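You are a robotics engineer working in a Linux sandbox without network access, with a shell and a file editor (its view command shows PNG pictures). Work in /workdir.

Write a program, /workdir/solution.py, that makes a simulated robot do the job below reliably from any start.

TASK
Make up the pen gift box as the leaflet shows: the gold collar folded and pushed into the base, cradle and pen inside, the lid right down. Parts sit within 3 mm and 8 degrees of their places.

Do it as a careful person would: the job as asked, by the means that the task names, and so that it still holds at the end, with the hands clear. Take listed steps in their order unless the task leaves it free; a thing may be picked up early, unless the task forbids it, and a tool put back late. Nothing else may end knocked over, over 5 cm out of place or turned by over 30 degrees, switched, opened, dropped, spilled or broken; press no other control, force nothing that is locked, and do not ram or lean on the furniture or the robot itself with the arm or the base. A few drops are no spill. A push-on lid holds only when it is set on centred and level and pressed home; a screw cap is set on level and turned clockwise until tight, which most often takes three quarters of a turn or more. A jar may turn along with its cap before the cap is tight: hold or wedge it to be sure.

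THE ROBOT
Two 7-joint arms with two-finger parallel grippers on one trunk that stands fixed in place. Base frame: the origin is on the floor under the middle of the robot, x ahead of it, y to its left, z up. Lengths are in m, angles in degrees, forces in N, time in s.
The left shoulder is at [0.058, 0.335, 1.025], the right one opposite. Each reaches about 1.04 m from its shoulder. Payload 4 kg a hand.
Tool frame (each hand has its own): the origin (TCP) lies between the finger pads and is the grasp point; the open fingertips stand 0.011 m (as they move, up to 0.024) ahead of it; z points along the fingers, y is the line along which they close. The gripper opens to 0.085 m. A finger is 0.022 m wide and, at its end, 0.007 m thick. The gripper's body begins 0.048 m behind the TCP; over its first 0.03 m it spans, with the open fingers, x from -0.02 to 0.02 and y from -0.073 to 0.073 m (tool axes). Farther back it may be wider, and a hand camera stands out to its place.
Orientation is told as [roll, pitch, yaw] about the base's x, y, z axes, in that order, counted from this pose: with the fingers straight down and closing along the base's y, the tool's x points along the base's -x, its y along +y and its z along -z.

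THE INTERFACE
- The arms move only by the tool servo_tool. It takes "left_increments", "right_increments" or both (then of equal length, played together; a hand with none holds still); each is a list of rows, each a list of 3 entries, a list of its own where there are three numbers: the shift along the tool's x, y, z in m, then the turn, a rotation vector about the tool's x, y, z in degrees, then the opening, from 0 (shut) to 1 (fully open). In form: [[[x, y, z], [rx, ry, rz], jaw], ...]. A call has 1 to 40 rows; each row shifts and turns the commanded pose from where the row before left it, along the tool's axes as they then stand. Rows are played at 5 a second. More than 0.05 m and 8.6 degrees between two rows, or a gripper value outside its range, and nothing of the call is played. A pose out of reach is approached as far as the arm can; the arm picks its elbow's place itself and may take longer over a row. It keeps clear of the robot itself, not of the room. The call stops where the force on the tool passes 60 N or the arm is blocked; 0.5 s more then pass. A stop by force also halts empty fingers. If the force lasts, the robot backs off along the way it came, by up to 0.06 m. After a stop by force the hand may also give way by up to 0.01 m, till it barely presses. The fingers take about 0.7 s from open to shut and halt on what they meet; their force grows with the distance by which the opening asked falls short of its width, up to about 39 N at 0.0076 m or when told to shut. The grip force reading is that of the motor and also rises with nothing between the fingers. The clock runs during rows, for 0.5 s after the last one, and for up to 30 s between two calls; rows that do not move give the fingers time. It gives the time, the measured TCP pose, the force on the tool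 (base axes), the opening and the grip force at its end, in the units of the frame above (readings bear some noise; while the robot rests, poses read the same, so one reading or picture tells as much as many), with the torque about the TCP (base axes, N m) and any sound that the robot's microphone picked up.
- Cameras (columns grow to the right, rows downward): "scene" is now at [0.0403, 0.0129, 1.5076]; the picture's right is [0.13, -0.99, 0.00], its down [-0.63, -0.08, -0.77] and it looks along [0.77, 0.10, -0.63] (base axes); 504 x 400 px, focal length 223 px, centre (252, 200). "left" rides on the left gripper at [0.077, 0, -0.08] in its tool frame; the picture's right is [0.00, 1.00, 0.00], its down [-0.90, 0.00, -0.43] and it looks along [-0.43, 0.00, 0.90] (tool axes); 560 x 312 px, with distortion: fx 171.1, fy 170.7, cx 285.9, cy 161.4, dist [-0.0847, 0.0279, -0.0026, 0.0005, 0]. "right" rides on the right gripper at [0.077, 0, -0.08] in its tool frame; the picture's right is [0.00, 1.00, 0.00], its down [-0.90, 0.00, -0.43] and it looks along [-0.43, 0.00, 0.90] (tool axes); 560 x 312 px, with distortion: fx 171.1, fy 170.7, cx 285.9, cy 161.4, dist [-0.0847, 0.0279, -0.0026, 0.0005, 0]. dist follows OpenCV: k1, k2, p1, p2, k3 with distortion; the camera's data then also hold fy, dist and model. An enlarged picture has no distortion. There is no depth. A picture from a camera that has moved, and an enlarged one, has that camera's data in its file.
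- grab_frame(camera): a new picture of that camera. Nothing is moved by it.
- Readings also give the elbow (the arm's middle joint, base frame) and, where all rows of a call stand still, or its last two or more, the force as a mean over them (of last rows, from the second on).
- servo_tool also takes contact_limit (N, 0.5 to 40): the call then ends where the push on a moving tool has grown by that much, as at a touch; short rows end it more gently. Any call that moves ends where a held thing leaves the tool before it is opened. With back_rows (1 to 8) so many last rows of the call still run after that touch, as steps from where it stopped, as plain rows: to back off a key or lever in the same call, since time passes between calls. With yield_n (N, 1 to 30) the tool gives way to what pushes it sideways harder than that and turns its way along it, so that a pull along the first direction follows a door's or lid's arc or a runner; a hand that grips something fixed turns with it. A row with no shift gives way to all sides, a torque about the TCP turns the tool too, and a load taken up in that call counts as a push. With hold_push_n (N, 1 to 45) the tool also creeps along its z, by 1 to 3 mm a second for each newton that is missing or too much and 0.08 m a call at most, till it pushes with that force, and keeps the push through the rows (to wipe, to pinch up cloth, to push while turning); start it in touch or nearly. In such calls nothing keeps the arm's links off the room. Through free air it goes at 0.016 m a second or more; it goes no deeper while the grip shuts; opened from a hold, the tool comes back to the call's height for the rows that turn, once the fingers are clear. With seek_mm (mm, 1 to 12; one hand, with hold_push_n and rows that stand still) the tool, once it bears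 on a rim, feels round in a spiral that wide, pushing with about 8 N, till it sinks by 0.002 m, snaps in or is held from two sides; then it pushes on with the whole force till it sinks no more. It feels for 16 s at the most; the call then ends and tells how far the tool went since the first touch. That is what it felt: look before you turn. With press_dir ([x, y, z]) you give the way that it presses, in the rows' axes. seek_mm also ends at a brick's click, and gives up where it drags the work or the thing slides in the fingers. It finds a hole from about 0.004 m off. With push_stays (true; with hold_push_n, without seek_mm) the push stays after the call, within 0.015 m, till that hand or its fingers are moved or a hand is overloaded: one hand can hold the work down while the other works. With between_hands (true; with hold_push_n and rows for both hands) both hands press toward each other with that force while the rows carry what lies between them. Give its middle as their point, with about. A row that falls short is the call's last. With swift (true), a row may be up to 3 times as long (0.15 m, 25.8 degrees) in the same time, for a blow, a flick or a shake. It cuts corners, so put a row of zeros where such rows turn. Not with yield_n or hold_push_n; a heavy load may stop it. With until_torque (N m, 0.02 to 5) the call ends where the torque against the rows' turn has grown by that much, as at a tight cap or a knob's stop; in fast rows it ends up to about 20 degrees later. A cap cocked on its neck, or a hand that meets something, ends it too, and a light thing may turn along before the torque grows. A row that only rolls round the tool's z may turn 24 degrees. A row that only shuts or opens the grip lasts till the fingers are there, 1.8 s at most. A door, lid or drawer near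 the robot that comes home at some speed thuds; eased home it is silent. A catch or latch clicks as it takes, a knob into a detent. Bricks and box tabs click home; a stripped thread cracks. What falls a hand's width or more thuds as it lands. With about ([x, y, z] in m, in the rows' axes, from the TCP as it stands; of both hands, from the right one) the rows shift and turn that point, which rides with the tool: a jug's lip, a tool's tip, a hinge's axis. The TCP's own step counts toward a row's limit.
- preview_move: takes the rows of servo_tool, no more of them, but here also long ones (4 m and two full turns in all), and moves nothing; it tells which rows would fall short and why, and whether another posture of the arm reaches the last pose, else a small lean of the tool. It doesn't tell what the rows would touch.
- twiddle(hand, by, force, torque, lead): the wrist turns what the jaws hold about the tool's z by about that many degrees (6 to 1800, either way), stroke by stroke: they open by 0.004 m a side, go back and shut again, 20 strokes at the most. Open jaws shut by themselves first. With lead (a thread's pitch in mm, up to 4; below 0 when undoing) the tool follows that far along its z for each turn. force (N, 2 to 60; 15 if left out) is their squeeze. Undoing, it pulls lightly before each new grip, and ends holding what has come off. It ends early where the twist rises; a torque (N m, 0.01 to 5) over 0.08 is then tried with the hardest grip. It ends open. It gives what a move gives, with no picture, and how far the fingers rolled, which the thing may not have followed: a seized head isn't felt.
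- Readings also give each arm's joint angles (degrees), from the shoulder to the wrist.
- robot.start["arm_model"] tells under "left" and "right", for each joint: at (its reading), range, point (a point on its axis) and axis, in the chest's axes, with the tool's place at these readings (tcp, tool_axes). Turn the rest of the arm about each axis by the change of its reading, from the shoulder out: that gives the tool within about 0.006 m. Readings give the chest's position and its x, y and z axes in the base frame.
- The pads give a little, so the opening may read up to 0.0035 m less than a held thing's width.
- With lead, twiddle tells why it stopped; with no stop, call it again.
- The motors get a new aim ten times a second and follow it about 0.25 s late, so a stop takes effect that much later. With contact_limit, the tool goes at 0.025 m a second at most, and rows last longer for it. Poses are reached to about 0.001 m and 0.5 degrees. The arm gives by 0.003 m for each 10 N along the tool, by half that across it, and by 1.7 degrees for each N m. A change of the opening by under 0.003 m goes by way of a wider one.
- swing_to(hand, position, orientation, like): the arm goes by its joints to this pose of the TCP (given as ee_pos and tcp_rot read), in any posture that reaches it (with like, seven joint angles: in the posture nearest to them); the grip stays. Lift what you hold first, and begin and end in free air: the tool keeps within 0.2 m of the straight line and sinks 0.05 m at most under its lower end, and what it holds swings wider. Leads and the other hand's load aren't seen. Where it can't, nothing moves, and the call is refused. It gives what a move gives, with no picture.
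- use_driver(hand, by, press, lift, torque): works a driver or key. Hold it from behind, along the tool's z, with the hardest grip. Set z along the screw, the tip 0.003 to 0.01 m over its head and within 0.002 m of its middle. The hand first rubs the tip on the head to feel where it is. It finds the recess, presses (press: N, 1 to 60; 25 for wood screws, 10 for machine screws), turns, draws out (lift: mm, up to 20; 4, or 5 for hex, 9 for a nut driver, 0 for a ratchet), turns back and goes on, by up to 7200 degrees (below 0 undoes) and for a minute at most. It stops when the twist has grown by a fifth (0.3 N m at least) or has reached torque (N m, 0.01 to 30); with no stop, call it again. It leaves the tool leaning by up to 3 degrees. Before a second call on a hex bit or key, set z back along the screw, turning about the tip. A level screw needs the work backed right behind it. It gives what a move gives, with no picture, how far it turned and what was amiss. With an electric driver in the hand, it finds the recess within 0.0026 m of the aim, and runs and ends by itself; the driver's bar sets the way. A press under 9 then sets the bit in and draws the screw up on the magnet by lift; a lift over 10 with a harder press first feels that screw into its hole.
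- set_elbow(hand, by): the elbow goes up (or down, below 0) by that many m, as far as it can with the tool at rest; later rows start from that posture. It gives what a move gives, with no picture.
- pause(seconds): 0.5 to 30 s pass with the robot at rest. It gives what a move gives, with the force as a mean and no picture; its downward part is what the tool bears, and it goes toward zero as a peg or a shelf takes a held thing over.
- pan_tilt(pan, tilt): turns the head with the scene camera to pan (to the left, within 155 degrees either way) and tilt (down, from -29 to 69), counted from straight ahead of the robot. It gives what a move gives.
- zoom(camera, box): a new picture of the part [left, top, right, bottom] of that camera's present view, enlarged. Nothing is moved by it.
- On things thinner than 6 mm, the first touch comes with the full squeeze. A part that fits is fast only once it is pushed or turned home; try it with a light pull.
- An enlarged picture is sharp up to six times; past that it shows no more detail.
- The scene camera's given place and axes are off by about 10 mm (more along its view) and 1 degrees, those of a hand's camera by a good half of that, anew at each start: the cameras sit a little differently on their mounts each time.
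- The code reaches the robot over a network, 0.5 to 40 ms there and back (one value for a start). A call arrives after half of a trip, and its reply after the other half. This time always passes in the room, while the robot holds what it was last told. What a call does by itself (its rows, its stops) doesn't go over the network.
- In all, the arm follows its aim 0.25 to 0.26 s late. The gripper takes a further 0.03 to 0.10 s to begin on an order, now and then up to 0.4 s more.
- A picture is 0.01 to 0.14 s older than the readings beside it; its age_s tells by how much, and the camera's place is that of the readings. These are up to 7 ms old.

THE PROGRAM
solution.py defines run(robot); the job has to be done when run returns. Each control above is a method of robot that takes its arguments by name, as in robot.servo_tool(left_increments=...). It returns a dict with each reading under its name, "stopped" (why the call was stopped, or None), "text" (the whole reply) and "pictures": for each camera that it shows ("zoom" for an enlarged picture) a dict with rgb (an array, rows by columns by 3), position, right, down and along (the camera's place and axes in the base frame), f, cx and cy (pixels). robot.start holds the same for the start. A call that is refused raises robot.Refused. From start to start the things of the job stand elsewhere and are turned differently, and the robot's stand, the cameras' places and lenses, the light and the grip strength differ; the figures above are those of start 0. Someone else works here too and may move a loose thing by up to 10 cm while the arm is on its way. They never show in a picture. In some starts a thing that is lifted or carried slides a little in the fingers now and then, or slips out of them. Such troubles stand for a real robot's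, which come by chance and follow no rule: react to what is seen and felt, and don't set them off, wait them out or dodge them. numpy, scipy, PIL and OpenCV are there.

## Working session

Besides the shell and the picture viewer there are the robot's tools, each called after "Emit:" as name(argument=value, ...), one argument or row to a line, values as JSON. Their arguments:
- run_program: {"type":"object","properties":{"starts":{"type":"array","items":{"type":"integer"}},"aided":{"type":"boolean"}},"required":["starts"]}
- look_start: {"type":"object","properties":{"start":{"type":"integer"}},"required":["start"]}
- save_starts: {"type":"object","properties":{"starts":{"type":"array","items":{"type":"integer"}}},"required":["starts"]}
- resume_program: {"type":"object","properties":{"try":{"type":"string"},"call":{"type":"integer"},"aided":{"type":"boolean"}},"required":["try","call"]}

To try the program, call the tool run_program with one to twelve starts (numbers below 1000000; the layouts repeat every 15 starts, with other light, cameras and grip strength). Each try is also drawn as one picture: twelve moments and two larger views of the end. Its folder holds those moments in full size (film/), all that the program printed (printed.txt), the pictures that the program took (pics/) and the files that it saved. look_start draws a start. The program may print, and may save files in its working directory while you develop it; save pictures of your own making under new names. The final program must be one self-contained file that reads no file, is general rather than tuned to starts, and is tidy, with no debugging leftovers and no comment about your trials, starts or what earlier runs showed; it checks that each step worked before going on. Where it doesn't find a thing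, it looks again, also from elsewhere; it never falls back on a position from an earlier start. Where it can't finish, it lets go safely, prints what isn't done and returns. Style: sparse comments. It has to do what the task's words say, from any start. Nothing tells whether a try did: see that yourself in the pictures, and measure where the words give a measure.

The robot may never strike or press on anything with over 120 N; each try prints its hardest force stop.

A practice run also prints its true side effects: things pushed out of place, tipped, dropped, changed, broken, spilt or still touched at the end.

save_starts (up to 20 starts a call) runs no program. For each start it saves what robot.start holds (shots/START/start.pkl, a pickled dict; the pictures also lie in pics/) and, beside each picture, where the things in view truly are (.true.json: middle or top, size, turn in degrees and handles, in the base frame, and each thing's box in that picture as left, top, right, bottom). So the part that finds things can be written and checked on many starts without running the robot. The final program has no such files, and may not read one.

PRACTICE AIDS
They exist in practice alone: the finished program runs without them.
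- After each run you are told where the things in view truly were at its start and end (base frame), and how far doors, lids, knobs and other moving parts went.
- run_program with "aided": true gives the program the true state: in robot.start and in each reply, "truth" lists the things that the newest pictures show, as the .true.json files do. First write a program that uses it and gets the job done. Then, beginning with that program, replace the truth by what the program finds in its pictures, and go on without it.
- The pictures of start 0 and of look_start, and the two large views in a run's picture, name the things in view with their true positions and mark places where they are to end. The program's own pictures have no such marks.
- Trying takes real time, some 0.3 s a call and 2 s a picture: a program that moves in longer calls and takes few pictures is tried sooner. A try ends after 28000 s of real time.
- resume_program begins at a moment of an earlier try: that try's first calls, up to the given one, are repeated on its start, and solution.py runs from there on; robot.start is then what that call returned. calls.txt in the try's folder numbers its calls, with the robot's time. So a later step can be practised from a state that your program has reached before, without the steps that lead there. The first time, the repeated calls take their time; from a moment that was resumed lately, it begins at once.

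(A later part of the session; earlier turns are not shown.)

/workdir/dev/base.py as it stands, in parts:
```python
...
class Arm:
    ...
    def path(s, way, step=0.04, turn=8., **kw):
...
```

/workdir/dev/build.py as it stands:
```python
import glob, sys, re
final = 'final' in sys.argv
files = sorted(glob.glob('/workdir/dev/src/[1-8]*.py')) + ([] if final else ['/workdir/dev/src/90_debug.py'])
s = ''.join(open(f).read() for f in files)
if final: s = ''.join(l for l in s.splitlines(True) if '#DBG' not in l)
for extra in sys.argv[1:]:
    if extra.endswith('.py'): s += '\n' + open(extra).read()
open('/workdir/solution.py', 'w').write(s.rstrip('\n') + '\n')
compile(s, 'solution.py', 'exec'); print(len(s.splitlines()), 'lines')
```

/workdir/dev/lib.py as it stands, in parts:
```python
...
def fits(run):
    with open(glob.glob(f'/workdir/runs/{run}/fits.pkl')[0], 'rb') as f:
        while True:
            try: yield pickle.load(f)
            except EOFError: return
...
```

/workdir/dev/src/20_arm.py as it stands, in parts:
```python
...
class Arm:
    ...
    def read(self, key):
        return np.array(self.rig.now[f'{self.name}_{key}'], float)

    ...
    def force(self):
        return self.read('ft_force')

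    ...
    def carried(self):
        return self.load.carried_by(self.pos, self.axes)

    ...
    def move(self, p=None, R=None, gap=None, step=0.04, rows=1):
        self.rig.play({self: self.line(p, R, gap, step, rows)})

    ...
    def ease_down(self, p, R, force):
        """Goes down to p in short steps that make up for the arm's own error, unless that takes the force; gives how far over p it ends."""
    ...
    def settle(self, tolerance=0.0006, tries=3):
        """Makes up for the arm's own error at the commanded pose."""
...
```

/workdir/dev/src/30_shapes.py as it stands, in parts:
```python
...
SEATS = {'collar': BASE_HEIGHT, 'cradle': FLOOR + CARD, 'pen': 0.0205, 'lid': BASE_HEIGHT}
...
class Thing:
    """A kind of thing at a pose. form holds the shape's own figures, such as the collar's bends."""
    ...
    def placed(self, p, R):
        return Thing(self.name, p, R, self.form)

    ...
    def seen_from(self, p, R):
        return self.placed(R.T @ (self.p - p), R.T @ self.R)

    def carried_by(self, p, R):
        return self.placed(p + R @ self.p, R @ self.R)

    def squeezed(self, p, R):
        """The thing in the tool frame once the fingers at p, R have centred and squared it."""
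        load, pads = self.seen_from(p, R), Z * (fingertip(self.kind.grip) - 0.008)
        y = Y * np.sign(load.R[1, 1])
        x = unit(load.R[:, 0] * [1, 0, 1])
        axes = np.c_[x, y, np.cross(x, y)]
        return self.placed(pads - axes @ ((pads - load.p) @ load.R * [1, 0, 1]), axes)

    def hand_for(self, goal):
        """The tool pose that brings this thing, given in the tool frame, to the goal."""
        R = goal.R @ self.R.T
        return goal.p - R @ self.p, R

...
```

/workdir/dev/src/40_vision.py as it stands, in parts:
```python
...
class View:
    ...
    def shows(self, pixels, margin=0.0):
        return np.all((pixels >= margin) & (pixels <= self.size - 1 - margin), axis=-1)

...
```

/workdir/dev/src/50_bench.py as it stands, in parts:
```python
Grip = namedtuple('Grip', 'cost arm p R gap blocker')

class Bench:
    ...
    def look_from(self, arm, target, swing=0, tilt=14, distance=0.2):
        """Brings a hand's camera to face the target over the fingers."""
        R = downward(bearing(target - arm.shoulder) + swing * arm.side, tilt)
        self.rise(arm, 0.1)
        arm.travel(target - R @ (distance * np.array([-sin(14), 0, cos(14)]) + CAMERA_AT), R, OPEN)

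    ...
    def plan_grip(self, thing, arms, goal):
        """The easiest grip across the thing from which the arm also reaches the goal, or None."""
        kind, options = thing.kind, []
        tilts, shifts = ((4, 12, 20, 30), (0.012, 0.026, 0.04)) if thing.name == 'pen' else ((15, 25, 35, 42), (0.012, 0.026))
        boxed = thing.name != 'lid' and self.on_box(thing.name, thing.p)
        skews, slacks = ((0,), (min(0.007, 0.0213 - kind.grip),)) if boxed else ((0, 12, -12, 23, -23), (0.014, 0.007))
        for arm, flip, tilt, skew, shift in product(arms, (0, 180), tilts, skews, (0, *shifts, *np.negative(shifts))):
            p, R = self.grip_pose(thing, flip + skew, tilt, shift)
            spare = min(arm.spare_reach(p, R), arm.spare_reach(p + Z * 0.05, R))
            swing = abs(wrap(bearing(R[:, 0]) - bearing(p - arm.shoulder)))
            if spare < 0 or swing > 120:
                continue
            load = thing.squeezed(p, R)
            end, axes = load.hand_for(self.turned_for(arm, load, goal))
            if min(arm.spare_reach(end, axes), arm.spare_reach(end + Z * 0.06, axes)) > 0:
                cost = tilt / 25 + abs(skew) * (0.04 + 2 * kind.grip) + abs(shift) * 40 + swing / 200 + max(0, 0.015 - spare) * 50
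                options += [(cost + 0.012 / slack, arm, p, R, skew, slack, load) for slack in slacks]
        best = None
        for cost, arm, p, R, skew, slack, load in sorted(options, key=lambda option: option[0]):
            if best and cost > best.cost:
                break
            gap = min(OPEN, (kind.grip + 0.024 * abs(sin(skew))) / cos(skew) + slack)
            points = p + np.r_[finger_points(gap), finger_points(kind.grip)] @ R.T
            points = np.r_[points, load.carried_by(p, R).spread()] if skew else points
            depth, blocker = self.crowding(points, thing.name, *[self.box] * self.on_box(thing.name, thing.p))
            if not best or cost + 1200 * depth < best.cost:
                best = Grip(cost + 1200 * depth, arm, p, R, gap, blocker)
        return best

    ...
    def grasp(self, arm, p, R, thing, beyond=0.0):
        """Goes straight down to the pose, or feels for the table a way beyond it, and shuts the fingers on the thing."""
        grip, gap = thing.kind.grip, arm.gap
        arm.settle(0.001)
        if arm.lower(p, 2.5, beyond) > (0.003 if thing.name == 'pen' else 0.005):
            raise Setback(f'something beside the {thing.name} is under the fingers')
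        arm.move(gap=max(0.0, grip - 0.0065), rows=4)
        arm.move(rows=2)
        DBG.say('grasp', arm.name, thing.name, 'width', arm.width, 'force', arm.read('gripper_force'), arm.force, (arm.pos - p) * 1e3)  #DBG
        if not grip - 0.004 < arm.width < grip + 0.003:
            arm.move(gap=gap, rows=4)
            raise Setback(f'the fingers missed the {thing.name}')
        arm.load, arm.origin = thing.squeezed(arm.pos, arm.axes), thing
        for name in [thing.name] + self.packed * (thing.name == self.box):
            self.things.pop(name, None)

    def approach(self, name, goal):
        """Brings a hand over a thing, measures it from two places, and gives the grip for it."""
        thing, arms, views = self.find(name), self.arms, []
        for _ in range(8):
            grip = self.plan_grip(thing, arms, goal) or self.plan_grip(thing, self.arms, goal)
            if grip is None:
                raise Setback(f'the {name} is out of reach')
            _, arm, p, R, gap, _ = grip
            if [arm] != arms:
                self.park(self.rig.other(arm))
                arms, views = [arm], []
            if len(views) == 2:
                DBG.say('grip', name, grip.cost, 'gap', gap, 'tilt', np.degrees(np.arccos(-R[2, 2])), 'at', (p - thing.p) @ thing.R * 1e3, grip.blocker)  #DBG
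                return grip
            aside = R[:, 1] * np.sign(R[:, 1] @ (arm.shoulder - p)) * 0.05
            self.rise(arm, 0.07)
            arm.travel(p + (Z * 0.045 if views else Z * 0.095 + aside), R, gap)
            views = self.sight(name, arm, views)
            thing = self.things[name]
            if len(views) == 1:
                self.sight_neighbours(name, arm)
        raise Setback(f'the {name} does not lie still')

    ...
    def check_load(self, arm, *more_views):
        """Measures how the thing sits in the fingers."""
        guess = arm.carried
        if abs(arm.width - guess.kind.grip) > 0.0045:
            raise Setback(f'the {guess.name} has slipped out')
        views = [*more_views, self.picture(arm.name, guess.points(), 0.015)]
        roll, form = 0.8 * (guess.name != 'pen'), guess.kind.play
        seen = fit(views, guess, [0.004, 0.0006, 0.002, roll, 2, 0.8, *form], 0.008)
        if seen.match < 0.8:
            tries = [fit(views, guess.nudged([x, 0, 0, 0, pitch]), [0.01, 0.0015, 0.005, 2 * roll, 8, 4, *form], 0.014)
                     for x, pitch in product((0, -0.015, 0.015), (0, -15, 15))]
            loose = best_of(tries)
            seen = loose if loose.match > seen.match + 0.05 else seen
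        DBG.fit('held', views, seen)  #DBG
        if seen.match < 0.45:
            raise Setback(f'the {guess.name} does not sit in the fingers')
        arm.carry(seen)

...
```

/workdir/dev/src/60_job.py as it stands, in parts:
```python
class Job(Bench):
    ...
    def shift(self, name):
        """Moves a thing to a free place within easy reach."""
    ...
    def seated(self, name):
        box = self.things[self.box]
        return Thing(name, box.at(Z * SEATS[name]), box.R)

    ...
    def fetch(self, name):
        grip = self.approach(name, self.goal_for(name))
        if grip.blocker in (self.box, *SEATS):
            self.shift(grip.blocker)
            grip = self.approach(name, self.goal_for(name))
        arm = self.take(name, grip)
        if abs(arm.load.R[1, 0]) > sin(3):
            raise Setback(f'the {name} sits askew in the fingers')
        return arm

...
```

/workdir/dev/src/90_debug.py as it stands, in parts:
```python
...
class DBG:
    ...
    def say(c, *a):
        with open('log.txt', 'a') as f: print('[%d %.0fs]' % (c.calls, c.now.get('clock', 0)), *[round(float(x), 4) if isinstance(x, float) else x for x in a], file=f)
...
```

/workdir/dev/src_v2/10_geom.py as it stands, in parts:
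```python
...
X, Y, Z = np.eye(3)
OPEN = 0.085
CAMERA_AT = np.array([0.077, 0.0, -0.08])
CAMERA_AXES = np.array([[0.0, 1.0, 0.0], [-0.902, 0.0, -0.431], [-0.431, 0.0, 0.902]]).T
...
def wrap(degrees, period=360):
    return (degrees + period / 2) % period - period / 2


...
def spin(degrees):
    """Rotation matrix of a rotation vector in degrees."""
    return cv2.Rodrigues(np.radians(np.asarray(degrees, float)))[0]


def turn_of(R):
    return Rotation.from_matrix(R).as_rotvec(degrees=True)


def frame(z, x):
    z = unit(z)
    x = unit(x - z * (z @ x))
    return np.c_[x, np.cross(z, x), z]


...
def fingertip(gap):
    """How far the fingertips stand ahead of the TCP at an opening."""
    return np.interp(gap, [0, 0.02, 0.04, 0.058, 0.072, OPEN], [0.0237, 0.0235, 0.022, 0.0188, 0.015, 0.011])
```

```bash
cd /workdir; cat > /tmp/e.py <<'EOF'
import sys; sys.path.insert(0,'/workdir')
from dev.ed import F
with F('60') as f:
    f.rep('''        for _ in range(6):
            self.things.update({part: self.seated(part) for part in self.packed})
            self.look_from(arm, self.things[name].p + Z * 0.02, 0, 42 if views else 14)
''', '''        for swing in (0, 0, 0, 25, 25, 25):
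            self.things.update({part: self.seated(part) for part in self.packed})
            self.look_from(arm, self.things[name].p + Z * 0.02, swing, 42 if views else 14)
''')
EOF
python3 /tmp/e.py; cat > dev/x7.py <<'EOF'
def run(robot):
    S = dict(robot.start)
    def axes(): return Rotation.from_euler('xyz', S['right_tcp_rot'], degrees=True).as_matrix() @ np.diag([-1.0, 1.0, -1.0])
    pos = lambda: np.array(S['right_ee_pos'])
    g = 0.0515/0.085
    home = pos(); R0 = axes(); cmd = [home.copy()]
    def go(p, n=1, still=0, **kw):
        d = (R0.T @ (p - cmd[0]) / n).tolist(); cmd[0] = p
        S.update(robot.servo_tool(right_increments=[[d, [0,0,0], g]]*n + [[[0,0,0],[0,0,0],g]]*still, **kw))
    for gain, dz, still in ((0, 0.002, 0), (0, 0.002, 3), (0, 0.001, 0), (0.4, 0.002, 0), (0.7, 0.002, 0), (0.4, 0.001, 0), (0.4, 0.002, 3)):
        go(home + Z*0.03, 3, 2)
        E, Q = [], []
        for i in range(12):
            go(cmd[0] + (home - pos())*[gain, gain, 0] - Z*dz, 1, still)
            E.append(pos() - [*home[:2], cmd[0][2]]); Q.append(np.array(S['right_joint angles']))
        E = np.array(E)*1e3
        print(gain, dz, still, 'mean', E[3:].mean(0), 'sd', E[3:].std(0))
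        if gain == 0 and still == 0 and dz == 0.002: print(E.T.round(1)); print((np.array(Q)-Q[0]).T.round(1))
EOF
python3 dev/build.py dev/x7.py; grep -n "grasp right lid\|grasp left lid" runs/045_start30/log.txt
```

```text
1843 lines
117:[343 456s] grasp right lid width 0.0581 force 23.7 [0.2 0.4 0.3] [-0.51 -0.7   1.13]
```

Emit:
resume_program(
  try="045_start30",
  call=358,
  aided=true,
)

```text
start 30: the program ran to its end; ended at 554 s after 91 calls; force stops 0; side effects: pb lid is still touched; picture: runs/046_start30/film.png
truly, at the start (base frame, m): pen box base middle [0.802, 0.118, 0.752], turned 177.0 degrees; gold card collar middle [0.627, 0.102, 0.753], turned -102.0 degrees; velvet pen cradle middle [0.744, 0.383, 0.751], turned 143.0 degrees; lacquer pen middle [0.565, -0.086, 0.746], turned 129.0 degrees; pen box lid middle [0.849, -0.25, 0.75], turned 36.0 degrees; pen rest middle [0.65, -0.2, 0.745], turned -90.0 degrees; gold card collar front wall middle [0.586, 0.111, 0.753], turned to -0.0 degrees (shut 90.0, open 0.0); gold card collar left wall middle [0.648, 0.198, 0.753], turned to -0.0 degrees (shut 90.0, open 0.0); gold card collar right wall middle [0.605, 0.006, 0.753], turned to -0.0 degrees (shut 90.0, open 0.0); gold card collar back wall middle [0.668, 0.093, 0.753], turned to -0.0 degrees (shut 90.0, open 0.0)
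truly, at the end (base frame, m): pen box base middle [0.707, -0.001, 0.752], turned 90.0 degrees; gold card collar middle [0.707, -0.001, 0.744], turned -90.0 degrees; velvet pen cradle middle [0.708, 0.0, 0.755], turned 90.0 degrees; lacquer pen middle [0.708, 0.0, 0.767], turned 90.0 degrees; pen box lid middle [0.707, 0.0, 0.799], turned 90.0 degrees; gold card collar front wall middle [0.682, -0.001, 0.76], turned to 88.4 degrees (shut 90.0, open 0.0); gold card collar back wall middle [0.733, -0.001, 0.76], turned to 87.5 degrees (shut 90.0, open 0.0); gold card collar right wall middle [0.707, -0.084, 0.76], turned to 88.1 degrees (shut 90.0, open 0.0); gold card collar left wall middle [0.707, 0.082, 0.76], turned to 88.6 degrees (shut 90.0, open 0.0); wooden block middle [0.627, 0.102, 0.746], turned -102.0 degrees; pen rest middle [0.65, -0.2, 0.745], turned -90.0 degrees; leaflet middle [1.059, 0.079, 0.873], turned -89.0 degrees
truly, parts that move: gold card collar front wall turns from 90 (shut) to 0 (open) degrees: -0 at the start, -0 to 90 on the way, 88.4 at the end; gold card collar left wall turns from 90 (shut) to 0 (open) degrees: -0 at the start, -4.2 to 88.7 on the way, 88.6 at the end; gold card collar right wall turns from 90 (shut) to 0 (open) degrees: -0 at the start, -4 to 101.4 on the way, 88.1 at the end; gold card collar back wall turns from 90 (shut) to 0 (open) degrees: -0 at the start, -0.9 to 87.6 on the way, 87.5 at the end
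0 0.002 0 mean [-0.73  0.27 -0.1 ] sd [0.55 0.55 0.6 ]
[[ 0.5  0.  -0.2 -0.3 -0.6 -0.4 -0.3 -0.2 -1.4 -1.6 -1.5 -0.3]
 [ 0.1  0.3  0.2 -0.7  0.4  0.2 -0.1  0.   0.2  0.1  1.2  1.1]
 [ 0.2  0.6  0.1  0.2 -0.9 -0.7 -1.  -0.   0.7  0.7  0.1 -0. ]]
[[ 0.  -0.1 -0.1 -0.2 -0.1 -0.2 -0.2 -0.2 -0.3 -0.3 -0.2 -0.1]
 [ 0.   0.   0.1  0.2  0.4  0.5  0.7  0.7  0.6  0.8  1.   1.4]
 [ 0.  -0.1  0.  -0.1  0.   0.   0.   0.   0.   0.   0.   0. ]
 [ 0.   0.3  0.4  0.7  0.8  0.9  1.   1.1  1.6  1.7  1.7  1.3]
 [ 0.   0.   0.   0.   0.1  0.1  0.1  0.1  0.1  0.1  0.1  0.1]
 [ 0.  -0.4 -0.6 -0.9 -1.2 -1.5 -1.7 -1.8 -2.2 -2.4 -2.6 -2.6]
 [ 0.   0.1  0.1  0.3  0.3  0.4  0.4  0.5  0.5  0.5  0.5  0.6]]
0 0.002 3 mean [-0.36  0.91  0.88] sd [0.39 0.26 0.4 ]
0 0.001 0 mean [-0.19  0.5   1.32] sd [0.47 0.66 0.47]
0.4 0.002 0 mean [0.09 0.13 1.16] sd [0.7  0.44 0.3 ]
0.7 0.002 0 mean [-0.11 -0.09  1.71] sd [0.46 0.52 0.41]
0.4 0.001 0 mean [-0.17  0.03  0.61] sd [0.59 0.43 0.62]
0.4 0.002 3 mean [-0.07  0.12  1.79] sd [0.36 0.48 0.47]
```

```bash
cd /workdir; cat > /tmp/e.py <<'EOF'
import sys; sys.path.insert(0,'/workdir')
from dev.ed import F
with F('20') as f:
    f.sub('    def ease_down(', '    def settle(', '''    def ease_down(self, p, R, force):
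        """Goes down to p in short steps that make up for the arm's own error, unless that takes the force; gives how far over p it ends."""
        free = self.force[2]
        for _ in range(40):
            error, turn = self.pos - p, turn_of(self.axes @ R.T)
            DBG.say('ease', error * 1e3, turn, self.force, self.read('torque'))  #DBG
            if error[2] < 0.0005 or self.force[2] - free > force:
                break
            self.p = self.p + 0.5 * (self.pos - self.p) * [1, 1, 0]
            self.R = spin(0.5 * turn * (np.abs(turn) > 0.35)) @ self.R
            step = min(error[2], 0.002 if np.hypot(*error[:2]) < 0.001 else 0.0007)
            self.move(np.r_[p[:2], self.p[2] - step], R)
        return error[2]

''')
with F('60') as f:
    f.rep('''        arm.ease_down(p + Z * (top + 0.003 - SEATS[name]), R, 3)
''', '''        arm.move(np.r_[p[:2], arm.p[2] - 0.002], R)
        arm.ease_down(p + Z * (top + 0.003 - SEATS[name]), R, 3)
''')
EOF
python3 /tmp/e.py; python3 dev/build.py; sed -n '/===== lid/,$p' runs/045_start38/log.txt | grep -v ease | cut -c1-190 | head -40
```

```text
1827 lines
[281 374s] ===== lid
[285 382s] stands 0.8354 [ 0.19 -0.43  0.  ] 0.5043
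[288 386s] #47 lid  right [ 820.7 -390.7  740.4] tilt [-0.  0.]  m [0.98] err [-0.3 -0.7  0.4] yaw 0.2
[291 389s] #48 lid  right [ 821.1 -390.6  740.3] tilt [0. 0.]  m [0.98 1.  ] err [ 0.1 -0.6  0.3] yaw 0.2
[291 389s] grip lid 5.4405 gap 0.0784 tilt 42.0 at [ 8.38  1.78 25.33] None
[298 398s] grasp right lid width 0.062 force 36.0 [0.5 0.4 2.9] [0.94 0.4  1.37]
[299 399s] SETBACK the fingers missed the lid at work:1724 > lid_step:1666 > fetch:1279 > take:1056 > grasp:1025
[301 404s] ===== lid
[303 405s] stands 0.8312 [ 0.22 -0.11  0.  ] 0.4823
[306 410s] #49 lid  right [ 821.9 -389.3  740.4] tilt [-0.  0.]  m [0.97] err [-0.1 -0.3  0.4] yaw -0.7
[309 412s] #50 lid  right [ 822.  -389.2  740.3] tilt [0. 0.]  m [0.97 0.99] err [-0.  -0.2  0.3] yaw -0.6
[309 412s] grip lid 4.7089 gap 0.0784 tilt 35.0 at [ 7.18  1.53 25.71] None
[316 422s] grasp right lid width 0.0599 force 28.7 [-0.4  0.   2.5] [-0.4   0.51  1.67]
[319 424s] #51 lid held right [ 820.5 -388.7  796.3] tilt [-0.7 -0.5]  m [0.99] err [ 0.4 -0.6 -0.7] yaw 0.0 t0
[319 424s] SETBACK the lid sits askew in the fingers at work:1724 > lid_step:1666 > fetch:1281
[319 424s] spot lid [727.   45.  740.4] 90.0 score 0.021
[330 449s] ===== lid
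[332 450s] stands 0.8588 [ 0.34 -0.31  0.  ] 0.3878
[335 456s] #52 lid  left [727.9  44.4 740.3] tilt [0. 0.]  m [0.98] err [-0.1  0.4  0.3] yaw -0.0
[338 458s] #53 lid  left [728.1  44.5 740.1] tilt [ 0. -0.]  m [1.   0.98] err [0.1 0.5 0.1] yaw -0.1
[338 458s] grip lid 1.7909 gap 0.072 tilt 15.0 at [-3.31  0.   25.01] None
[342 465s] grasp left lid width 0.058 force 23.9 [ 0.4 -0.4  3.6] [ 1.47 -0.05  1.39]
[345 467s] #54 lid held left [730.8  44.4 798.3] tilt [ 0.1 -0.4]  m [0.98] err [-0.2  0.4 -0.7] yaw 0.2 t0
[348 470s] stands 0.9803 [-0.46 -0.2   0.  ] 0.2997
[349 470s] #55 lid held left [590.9 117.2 801.2] tilt [0. 0.]  m [1.   0.99] err [-0.2  0.2  0.2] yaw -0.2 t0
[352 473s] stands 0.9789 [-1.22 -0.55  0.  ] -0.0696
[353 473s] #56 lid held left [591.5 118.8 789.5] tilt [ 0.1 -0. ]  m [1.   0.98] err [ 0.5 -0.2 -0.5] yaw -0.2 t0
[358 477s] poised lid [ 0.  0. 47.] yaw 0 tilt 0
[367 484s] lid push 0.0002 [-0.1 -0.6  0.2] [-0.02 -0.03  0.02]
[377 498s] lid press -0.0012 [-4.7  1.9 13.2] [0.11 0.11 0.02]
[378 499s] STOP stopped in row 3 (left hand): the held thing left the tool; the commanded pose is now the measured one _run_code>lid_step>rise>move
[382 503s] #57 closed  left [595.1 119.4 740.4] tilt [-0.  0.] [-0.  -0.1 -0.6] m [0.99] err [0.1 0.4 0.4] yaw -0.4
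[385 506s] #58 closed  left [595.2 119.6 740.4] tilt [-0.  0.] [-0.1  0.1 -0.9] m [1. 1.] err [0.2 0.6 0.4] yaw -0.4
[386 506s] aim 0.9884 [-0.13  0.03 -0.7  -0.01 -0.    0.04]
[386 506s] DONE lid base[0.595, 0.119, 0.752] y-90.0 t0 collar[0.595, 0.119, 0.744] y-90.0 t0 cradle[0.596, 0.12, 0.755] y-90.0 t0 pen[0.596, 0.12, 0.767] y90.0 t3 lid[0.595, 0.119, 0.774] y
[388 510s] end cpu 27.5183
```

```bash
cd /workdir; for d in runs/0[2-4]*; do [ -f $d/log.txt ] && grep -E "grip (lid|base|box|cradle|pen)|grasp |SETBACK" $d/log.txt | awk -v d=${d##*/} '/\] grip/{g=$0; n=split($0,a,"at \\["); split(a[2],b," "); sk=(b[2]+0>0.3||b[2]+0<-0.3); next} /grasp/{ if(sk){print d, substr(g,index(g,"grip"),70), "|", substr($0,index($0,"width"),60); show=1} else show=0; next} /SETBACK/{if(show) print "     ", substr($0,1,70); show=0}'; done | tail -60
```

```text
023_start6 grip base 4.4882 gap 0.085 tilt 35.0 at [ 6.76  2.87 26.71] None | width 0.0596 force 16.6 [0.  0.6 4. ] [-1.22 -1.07  1.59]
023_start6 grip base 4.4882 gap 0.085 tilt 35.0 at [ 6.76  2.87 26.71] None | width 0.0473 force 12.6 [-0.3 -1.   0.4] [ 0.15 -0.12  0.51]
      [154 252s] SETBACK right hand out of reach, approached as far as the a
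026_start5 grip lid 5.1745 gap 0.085 tilt 42.0 at [-7.88  3.35 25.33] None | width 0.0609 force 25.7 [-2.  -0.3  3.6] [0.91 0.59 4.48]
      [291 399s] SETBACK the lid does not sit in the fingers at work:1611 > 
026_start6 grip base 4.4889 gap 0.085 tilt 35.0 at [ 6.76  2.87 26.71] None | width 0.0596 force 17.0 [-0.5  0.   3.8] [ 0.79 -1.01  1.4 ]
      [53 86s] SETBACK stopped in row 3 (left hand): the held thing left the
027_start10 grip base 6.2962 gap 0.085 tilt 35.0 at [ 6.76  2.87 26.71] None | width 0.0601 force 35.1 [-0.1  0.3  2.1] [-0.42 -1.79  2.23]
027_start10 grip base 6.2962 gap 0.085 tilt 35.0 at [ 6.76  2.87 26.71] None | width 0.0471 force 28.3 [0.  0.  0.7] [ 0.33 -0.61  1.05]
027_start8 grip lid 5.1319 gap 0.0784 tilt 35.0 at [ 7.18  1.53 25.71] None | width 0.0584 force 19.2 [ 0.6 -0.2  3.7] [0.81 0.42 0.58]
030_start22 grip lid 4.9578 gap 0.0784 tilt 42.0 at [-8.38  1.78 25.33] None | width 0.0615 force 19.1 [0.2 0.4 2.8] [ 0.28 -1.64  3.95]
030_start22 grip lid 4.9578 gap 0.0784 tilt 42.0 at [-8.38  1.78 25.33] None | [425 578s] SETBACK the fingers missed the lid at work:1672 >
030_start22 grip lid 4.527 gap 0.0784 tilt 35.0 at [-7.18  1.53 25.71] None | width 0.06 force 20.1 [-0.3  0.1  2.1] [ 1.63 -0.83  0.48]
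      [443 602s] SETBACK the lid sits askew in the fingers at work:1672 > li
031_start22 grip lid 5.0613 gap 0.0784 tilt 42.0 at [-8.38  1.78 25.33] None | width 0.0617 force 20.4 [-0.4  0.6  2.9] [0.58 0.18 1.57]
031_start22 grip lid 5.0613 gap 0.0784 tilt 42.0 at [-8.38  1.78 25.33] None | [409 580s] SETBACK the fingers missed the lid at work:1711 >
031_start22 grip lid 4.6878 gap 0.0784 tilt 42.0 at [-8.38  1.78 25.33] None | width 0.0616 force 17.0 [-0.6 -0.1  3.6] [0.71 0.08 2.54]
031_start22 grip lid 4.6878 gap 0.0784 tilt 42.0 at [-8.38  1.78 25.33] None | [426 604s] SETBACK the fingers missed the lid at work:1711 >
031_start22 grip lid 4.3902 gap 0.0784 tilt 35.0 at [-7.18  1.53 25.71] None | width 0.0595 force 20.3 [-0.5  1.2  2.2] [ 0.18 -0.27 -1.52]
      [446 630s] SETBACK the lid sits askew in the fingers at work:1711 > li
036_start35 grip lid 6.8354 gap 0.085 tilt 42.0 at [-7.88  3.35 25.33] None | width 0.062 force 34.3 [-0.7 -0.7  4.5] [ 0.42 -1.42  4.7 ]
036_start35 grip lid 6.8354 gap 0.085 tilt 42.0 at [-7.88  3.35 25.33] None | [343 454s] SETBACK the fingers missed the lid at work:1719 >
036_start35 grip lid 4.7076 gap 0.0784 tilt 35.0 at [-7.18  1.53 25.71] None | width 0.0587 force 39.8 [ 0.3 -0.1  3.3] [ 0.37 -0.64 -0.91]
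036_start36 grip base 5.3996 gap 0.0784 tilt 42.0 at [ 8.38  1.78 26.33] None | width 0.0594 force 29.5 [-0.5  1.5  2.9] [1.7  0.01 1.76]
036_start36 grip base 5.3996 gap 0.0784 tilt 42.0 at [ 8.38  1.78 26.33] None | width 0.0477 force 29.0 [ 0.   0.8 -0.1] [-0.69  0.37  0.31]
036_start37 grip lid 4.8842 gap 0.0784 tilt 42.0 at [-8.38  1.78 25.33] None | width 0.0621 force 33.0 [-1.   0.2  3. ] [-0.37  0.71  1.17]
036_start37 grip lid 4.8842 gap 0.0784 tilt 42.0 at [-8.38  1.78 25.33] None | [304 401s] SETBACK the fingers missed the lid at work:1719 >
036_start37 grip lid 4.4015 gap 0.0784 tilt 35.0 at [-7.18  1.53 25.71] None | width 0.0588 force 36.1 [ 1.1 -0.5  2.8] [-0.21  0.34 -0.55]
045_start38 grip lid 5.4405 gap 0.0784 tilt 42.0 at [ 8.38  1.78 25.33] None | width 0.062 force 36.0 [0.5 0.4 2.9] [0.94 0.4  1.37]
045_start38 grip lid 5.4405 gap 0.0784 tilt 42.0 at [ 8.38  1.78 25.33] None | [299 399s] SETBACK the fingers missed the lid at work:1724 >
045_start38 grip lid 4.7089 gap 0.0784 tilt 35.0 at [ 7.18  1.53 25.71] None | width 0.0599 force 28.7 [-0.4  0.   2.5] [-0.4   0.51  1.67]
      [319 424s] SETBACK the lid sits askew in the fingers at work:1724 > li
```

```bash
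cd /workdir; cat > /tmp/d.py <<'EOF'
import sys, re; sys.path.insert(0, '/workdir')
from dev.lib import *
for d in sorted(glob.glob('/workdir/runs/0[2-4]*')):
    try: L = open(d+'/log.txt').read().split('\n')
    except OSError: continue
    F = None
    for i, l in enumerate(L):
        m = re.search(r'grip (lid|base|box) \S+ gap (\S+) tilt (\S+) at \[\s*(\S+)\s+(\S+)', l)
        if not m or (abs(float(m[5])) < 0.3 and float(m[3]) < 40): continue
        g = next((x for x in L[i:i+4] if 'grasp' in x), None); h = next((x for x in L[i:i+6] if ' held ' in x or 'SETBACK' in x), '')
        if not g: continue
        s = ''
        if ' held ' in h:
            F = F or {f['n']: f for f in fits(d.split('/')[-1])}
            f = F[int(re.search(r'#(\d+)', h)[1])]; t, gs = Thing(*f['thing']), Thing(*f['guess'])
            s = 'resid yaw %.1f truth-guess %.1f lean %.1f match %s' % (wrap(t.yaw-gs.yaw, 180), wrap(f['truth'][NAMES[t.name]]['yaw']-gs.yaw, 180), t.lean, re.search(r'm (\[.*?\])', h)[1])
        print(d[-12:], m[1], 'gap', m[2], 'tilt', m[3], 'y', m[5], g[g.index('width'):], s)
EOF
python3 /tmp/d.py
```

```text
s/023_start2 lid gap 0.072 tilt 42.0 y -0. width 0.0581 force 29.3 [-0.8  0.1  0.9] [-0.61  0.41  1.03] resid yaw -0.2 truth-guess 0.1 lean 0.2 match [0.99]
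s/023_start3 base gap 0.072 tilt 42.0 y 0. width 0.058 force 30.3 [-0.2  0.2 -0.1] [ 0.39 -0.88 -0.49] resid yaw 0.2 truth-guess 0.2 lean 0.2 match [1.]
s/023_start6 base gap 0.085 tilt 35.0 y 2.87 width 0.0596 force 16.6 [0.  0.6 4. ] [-1.22 -1.07  1.59] resid yaw -2.6 truth-guess -3.4 lean 0.8 match [0.98]
s/026_start5 lid gap 0.085 tilt 42.0 y 3.35 width 0.0609 force 25.7 [-2.  -0.3  3.6] [0.91 0.59 4.48] resid yaw 1.0 truth-guess 8.0 lean 27.5 match [0.45]Traceback (most recent call last):
  File "/tmp/d.py", line 15, in <module>
    f = F[int(re.search(r'#(\d+)', h)[1])]; t, gs = Thing(*f['thing']), Thing(*f['guess'])
              ~~~~~~~~~~~~~~~~~~~~~~~^^^
TypeError: 'NoneType' object is not subscriptable
```

```bash
cd /workdir; sed -i "s/int(re.search(r'#(\\\\d+)', h)\[1\])\]; t/int(re.search(r'#(\\\\d+)', h)[1])]; t/; s/if ' held ' in h:/if ' held ' in h and '#' in h:/" /tmp/d.py; python3 /tmp/d.py 2>&1 | cut -c1-200
```

```text
s/023_start2 lid gap 0.072 tilt 42.0 y -0. width 0.0581 force 29.3 [-0.8  0.1  0.9] [-0.61  0.41  1.03] resid yaw -0.2 truth-guess 0.1 lean 0.2 match [0.99]
s/023_start3 base gap 0.072 tilt 42.0 y 0. width 0.058 force 30.3 [-0.2  0.2 -0.1] [ 0.39 -0.88 -0.49] resid yaw 0.2 truth-guess 0.2 lean 0.2 match [1.]
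s/023_start6 base gap 0.085 tilt 35.0 y 2.87 width 0.0596 force 16.6 [0.  0.6 4. ] [-1.22 -1.07  1.59] resid yaw -2.6 truth-guess -3.4 lean 0.8 match [0.98]
s/026_start5 lid gap 0.085 tilt 42.0 y 3.35 width 0.0609 force 25.7 [-2.  -0.3  3.6] [0.91 0.59 4.48] resid yaw 1.0 truth-guess 8.0 lean 27.5 match [0.45]
s/026_start6 base gap 0.085 tilt 35.0 y 2.87 width 0.0596 force 17.0 [-0.5  0.   3.8] [ 0.79 -1.01  1.4 ] 
/027_start10 base gap 0.085 tilt 35.0 y 2.87 width 0.0601 force 35.1 [-0.1  0.3  2.1] [-0.42 -1.79  2.23] resid yaw -3.9 truth-guess -4.2 lean 0.4 match [0.98]
/027_start13 base gap 0.072 tilt 42.0 y 0. width 0.058 force 14.4 [0.5 0.1 0.5] [ 0.45 -0.16 -0.97] resid yaw 0.3 truth-guess 0.8 lean 0.2 match [0.99]
s/027_start7 base gap 0.072 tilt 42.0 y 0. width 0.0581 force 38.9 [ 0.1 -0.4  2. ] [-0.84 -1.44  2.06] resid yaw -0.3 truth-guess 0.0 lean 0.4 match [0.99]
s/027_start8 lid gap 0.0784 tilt 35.0 y 1.53 width 0.0584 force 19.2 [ 0.6 -0.2  3.7] [0.81 0.42 0.58] resid yaw -0.8 truth-guess -1.1 lean 0.3 match [0.99]
/029_start17 base gap 0.072 tilt 42.0 y -0. width 0.0578 force 39.8 [-0.8 -0.1  1.3] [-0.22 -1.47 -0.63] resid yaw -0.4 truth-guess -0.7 lean 0.2 match [0.97]
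/029_start17 lid gap 0.072 tilt 42.0 y -0. width 0.0577 force 40.9 [0.6 0.5 0.9] [-1.77 -0.96  2.72] resid yaw -0.3 truth-guess 0.1 lean 0.6 match [0.98]
/029_start22 base gap 0.072 tilt 42.0 y 0. width 0.058 force 15.8 [0.  0.3 0. ] [0.62 0.5  1.34] resid yaw 0.3 truth-guess 0.1 lean 0.1 match [1.]
/030_start22 base gap 0.072 tilt 42.0 y 0. width 0.058 force 20.5 [ 0.8 -0.4  0.4] [0.33 1.9  0.79] resid yaw 0.1 truth-guess -0.2 lean 0.3 match [1.]
/030_start22 lid gap 0.0784 tilt 42.0 y 1.78 width 0.0615 force 19.1 [0.2 0.4 2.8] [ 0.28 -1.64  3.95] 
/030_start22 lid gap 0.0784 tilt 35.0 y 1.53 width 0.06 force 20.1 [-0.3  0.1  2.1] [ 1.63 -0.83  0.48] resid yaw 3.5 truth-guess 3.7 lean 1.2 match [1.]
/031_start17 base gap 0.072 tilt 42.0 y -0. width 0.0581 force 39.9 [0.5 0.2 0. ] [ 0.32 -0.24  0.92] resid yaw 0.0 truth-guess -0.2 lean 0.2 match [0.99]
/031_start22 base gap 0.072 tilt 42.0 y -0. width 0.0578 force 20.7 [-0.3  0.8  2.5] [-0.16  1.22  2.05] resid yaw 0.0 truth-guess -0.6 lean 1.8 match [1.]
/031_start22 lid gap 0.0784 tilt 42.0 y 1.78 width 0.0617 force 20.4 [-0.4  0.6  2.9] [0.58 0.18 1.57] 
/031_start22 lid gap 0.0784 tilt 42.0 y 1.78 width 0.0616 force 17.0 [-0.6 -0.1  3.6] [0.71 0.08 2.54] 
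/031_start22 lid gap 0.0784 tilt 35.0 y 1.53 width 0.0595 force 20.3 [-0.5  1.2  2.2] [ 0.18 -0.27 -1.52] resid yaw 3.3 truth-guess 2.7 lean 0.5 match [1.]
/034_start17 base gap 0.072 tilt 42.0 y -0. width 0.0582 force 40.3 [-0.1 -0.2  0.3] [-0.52 -1.62  0.85] resid yaw 0.0 truth-guess 0.0 lean 0.0 match [0.99]
/035_start17 base gap 0.072 tilt 42.0 y -0. width 0.0581 force 39.9 [ 0.8 -0.6 -0.5] [-0.7  -0.86  1.4 ] resid yaw -0.1 truth-guess -0.5 lean 0.2 match [1.]
/036_start32 base gap 0.072 tilt 42.0 y 0. width 0.0581 force 26.5 [ 1.  -0.2  0.2] [-0.96  0.1  -0.48] resid yaw 0.1 truth-guess 0.1 lean 0.5 match [0.96]
/036_start35 lid gap 0.085 tilt 42.0 y 3.35 width 0.062 force 34.3 [-0.7 -0.7  4.5] [ 0.42 -1.42  4.7 ] 
/036_start35 lid gap 0.0784 tilt 35.0 y 1.53 width 0.0587 force 39.8 [ 0.3 -0.1  3.3] [ 0.37 -0.64 -0.91] resid yaw 1.9 truth-guess 2.4 lean 0.3 match [0.99]
/036_start36 base gap 0.0784 tilt 42.0 y 1.78 width 0.0594 force 29.5 [-0.5  1.5  2.9] [1.7  0.01 1.76] resid yaw -3.8 truth-guess -3.4 lean 0.9 match [1.]
/036_start37 base gap 0.072 tilt 42.0 y -0. width 0.0583 force 27.3 [-0.3 -0.1  0.3] [-1.14  1.12  0.1 ] resid yaw 0.1 truth-guess 0.1 lean 0.1 match [1.]
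/036_start37 lid gap 0.0784 tilt 42.0 y 1.78 width 0.0621 force 33.0 [-1.   0.2  3. ] [-0.37  0.71  1.17] 
/036_start37 lid gap 0.0784 tilt 35.0 y 1.53 width 0.0588 force 36.1 [ 1.1 -0.5  2.8] [-0.21  0.34 -0.55] resid yaw 1.8 truth-guess 2.3 lean 0.1 match [1.]
/045_start38 lid gap 0.0784 tilt 42.0 y 1.78 width 0.062 force 36.0 [0.5 0.4 2.9] [0.94 0.4  1.37] 
/045_start38 lid gap 0.0784 tilt 35.0 y 1.53 width 0.0599 force 28.7 [-0.4  0.   2.5] [-0.4   0.51  1.67] resid yaw -4.6 truth-guess -4.6 lean 0.9 match [0.99]
```

```bash
cd /workdir; cat > /tmp/e.py <<'EOF'
import sys; sys.path.insert(0,'/workdir')
from dev.ed import F
with F('30') as f:
    f.sub('    def squeezed(', '    def hand_for(', '''    def squeezed(self, p, R, gap=0.0):
        """The thing in the tool frame once the fingers at p, R have centred it, and squared it as far as their opening shows."""
        load, pads = self.seen_from(p, R), Z * (fingertip(self.kind.grip) - 0.008)
        askew = np.array([1, max(0.0, gap - self.kind.grip) / FINGER, 1])
        axes = frame(load.R[:, 2] * [1, 0, 1], np.clip(load.R[:, 0], -askew, askew))
        return self.placed(pads - axes @ ((pads - load.p) @ load.R * [1, 0, 1]), axes)

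''')
with F('10') as f:
    f.rep("OPEN = 0.085\n", "OPEN, FINGER = 0.085, 0.022\n")
with F('50') as f:
    f.rep("Grip = namedtuple('Grip', 'cost arm p R gap blocker')", "# awkward: the thing that had better be moved first.\nGrip = namedtuple('Grip', 'cost arm p R gap awkward')")
    f.rep("best = Grip(cost + 1200 * depth, arm, p, R, gap, blocker)", "best = Grip(cost + 1200 * depth, arm, p, R, gap, blocker or (thing.name if skew and kind.grip > FINGER else None))")
    f.rep("grip.blocker)  #DBG", "grip.awkward)  #DBG")
    f.rep("if not grip - 0.004 < arm.width < grip + 0.003:", "if not -0.004 < arm.width - grip < 0.003 + FINGER * abs(R[:, 1] @ thing.R[:, 0]):")
    f.rep("thing.squeezed(arm.pos, arm.axes), thing", "thing.squeezed(arm.pos, arm.axes, arm.width), thing")
    f.rep('''        guess = arm.carried
        if abs(arm.width - guess.kind.grip) > 0.0045:
''', '''        guess = arm.carried.squeezed(arm.pos, arm.axes, arm.width).carried_by(arm.pos, arm.axes)
        if arm.width < guess.kind.grip - 0.0045:
''')
with F('60') as f:
    f.rep('''        if grip.blocker in (self.box, *SEATS):
            self.shift(grip.blocker)
''', '''        if grip.awkward in (self.box, *SEATS):
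            self.shift(grip.awkward)
''')
EOF
python3 /tmp/e.py; grep -n "blocker" dev/src/*.py dev/faults.py; python3 dev/build.py
```

```text
dev/src/50_bench.py:262:            depth, blocker = self.crowding(points, thing.name, *[self.box] * self.on_box(thing.name, thing.p))
dev/src/50_bench.py:264:                best = Grip(cost + 1200 * depth, arm, p, R, gap, blocker or (thing.name if skew and kind.grip > FINGER else None))
1827 lines
```

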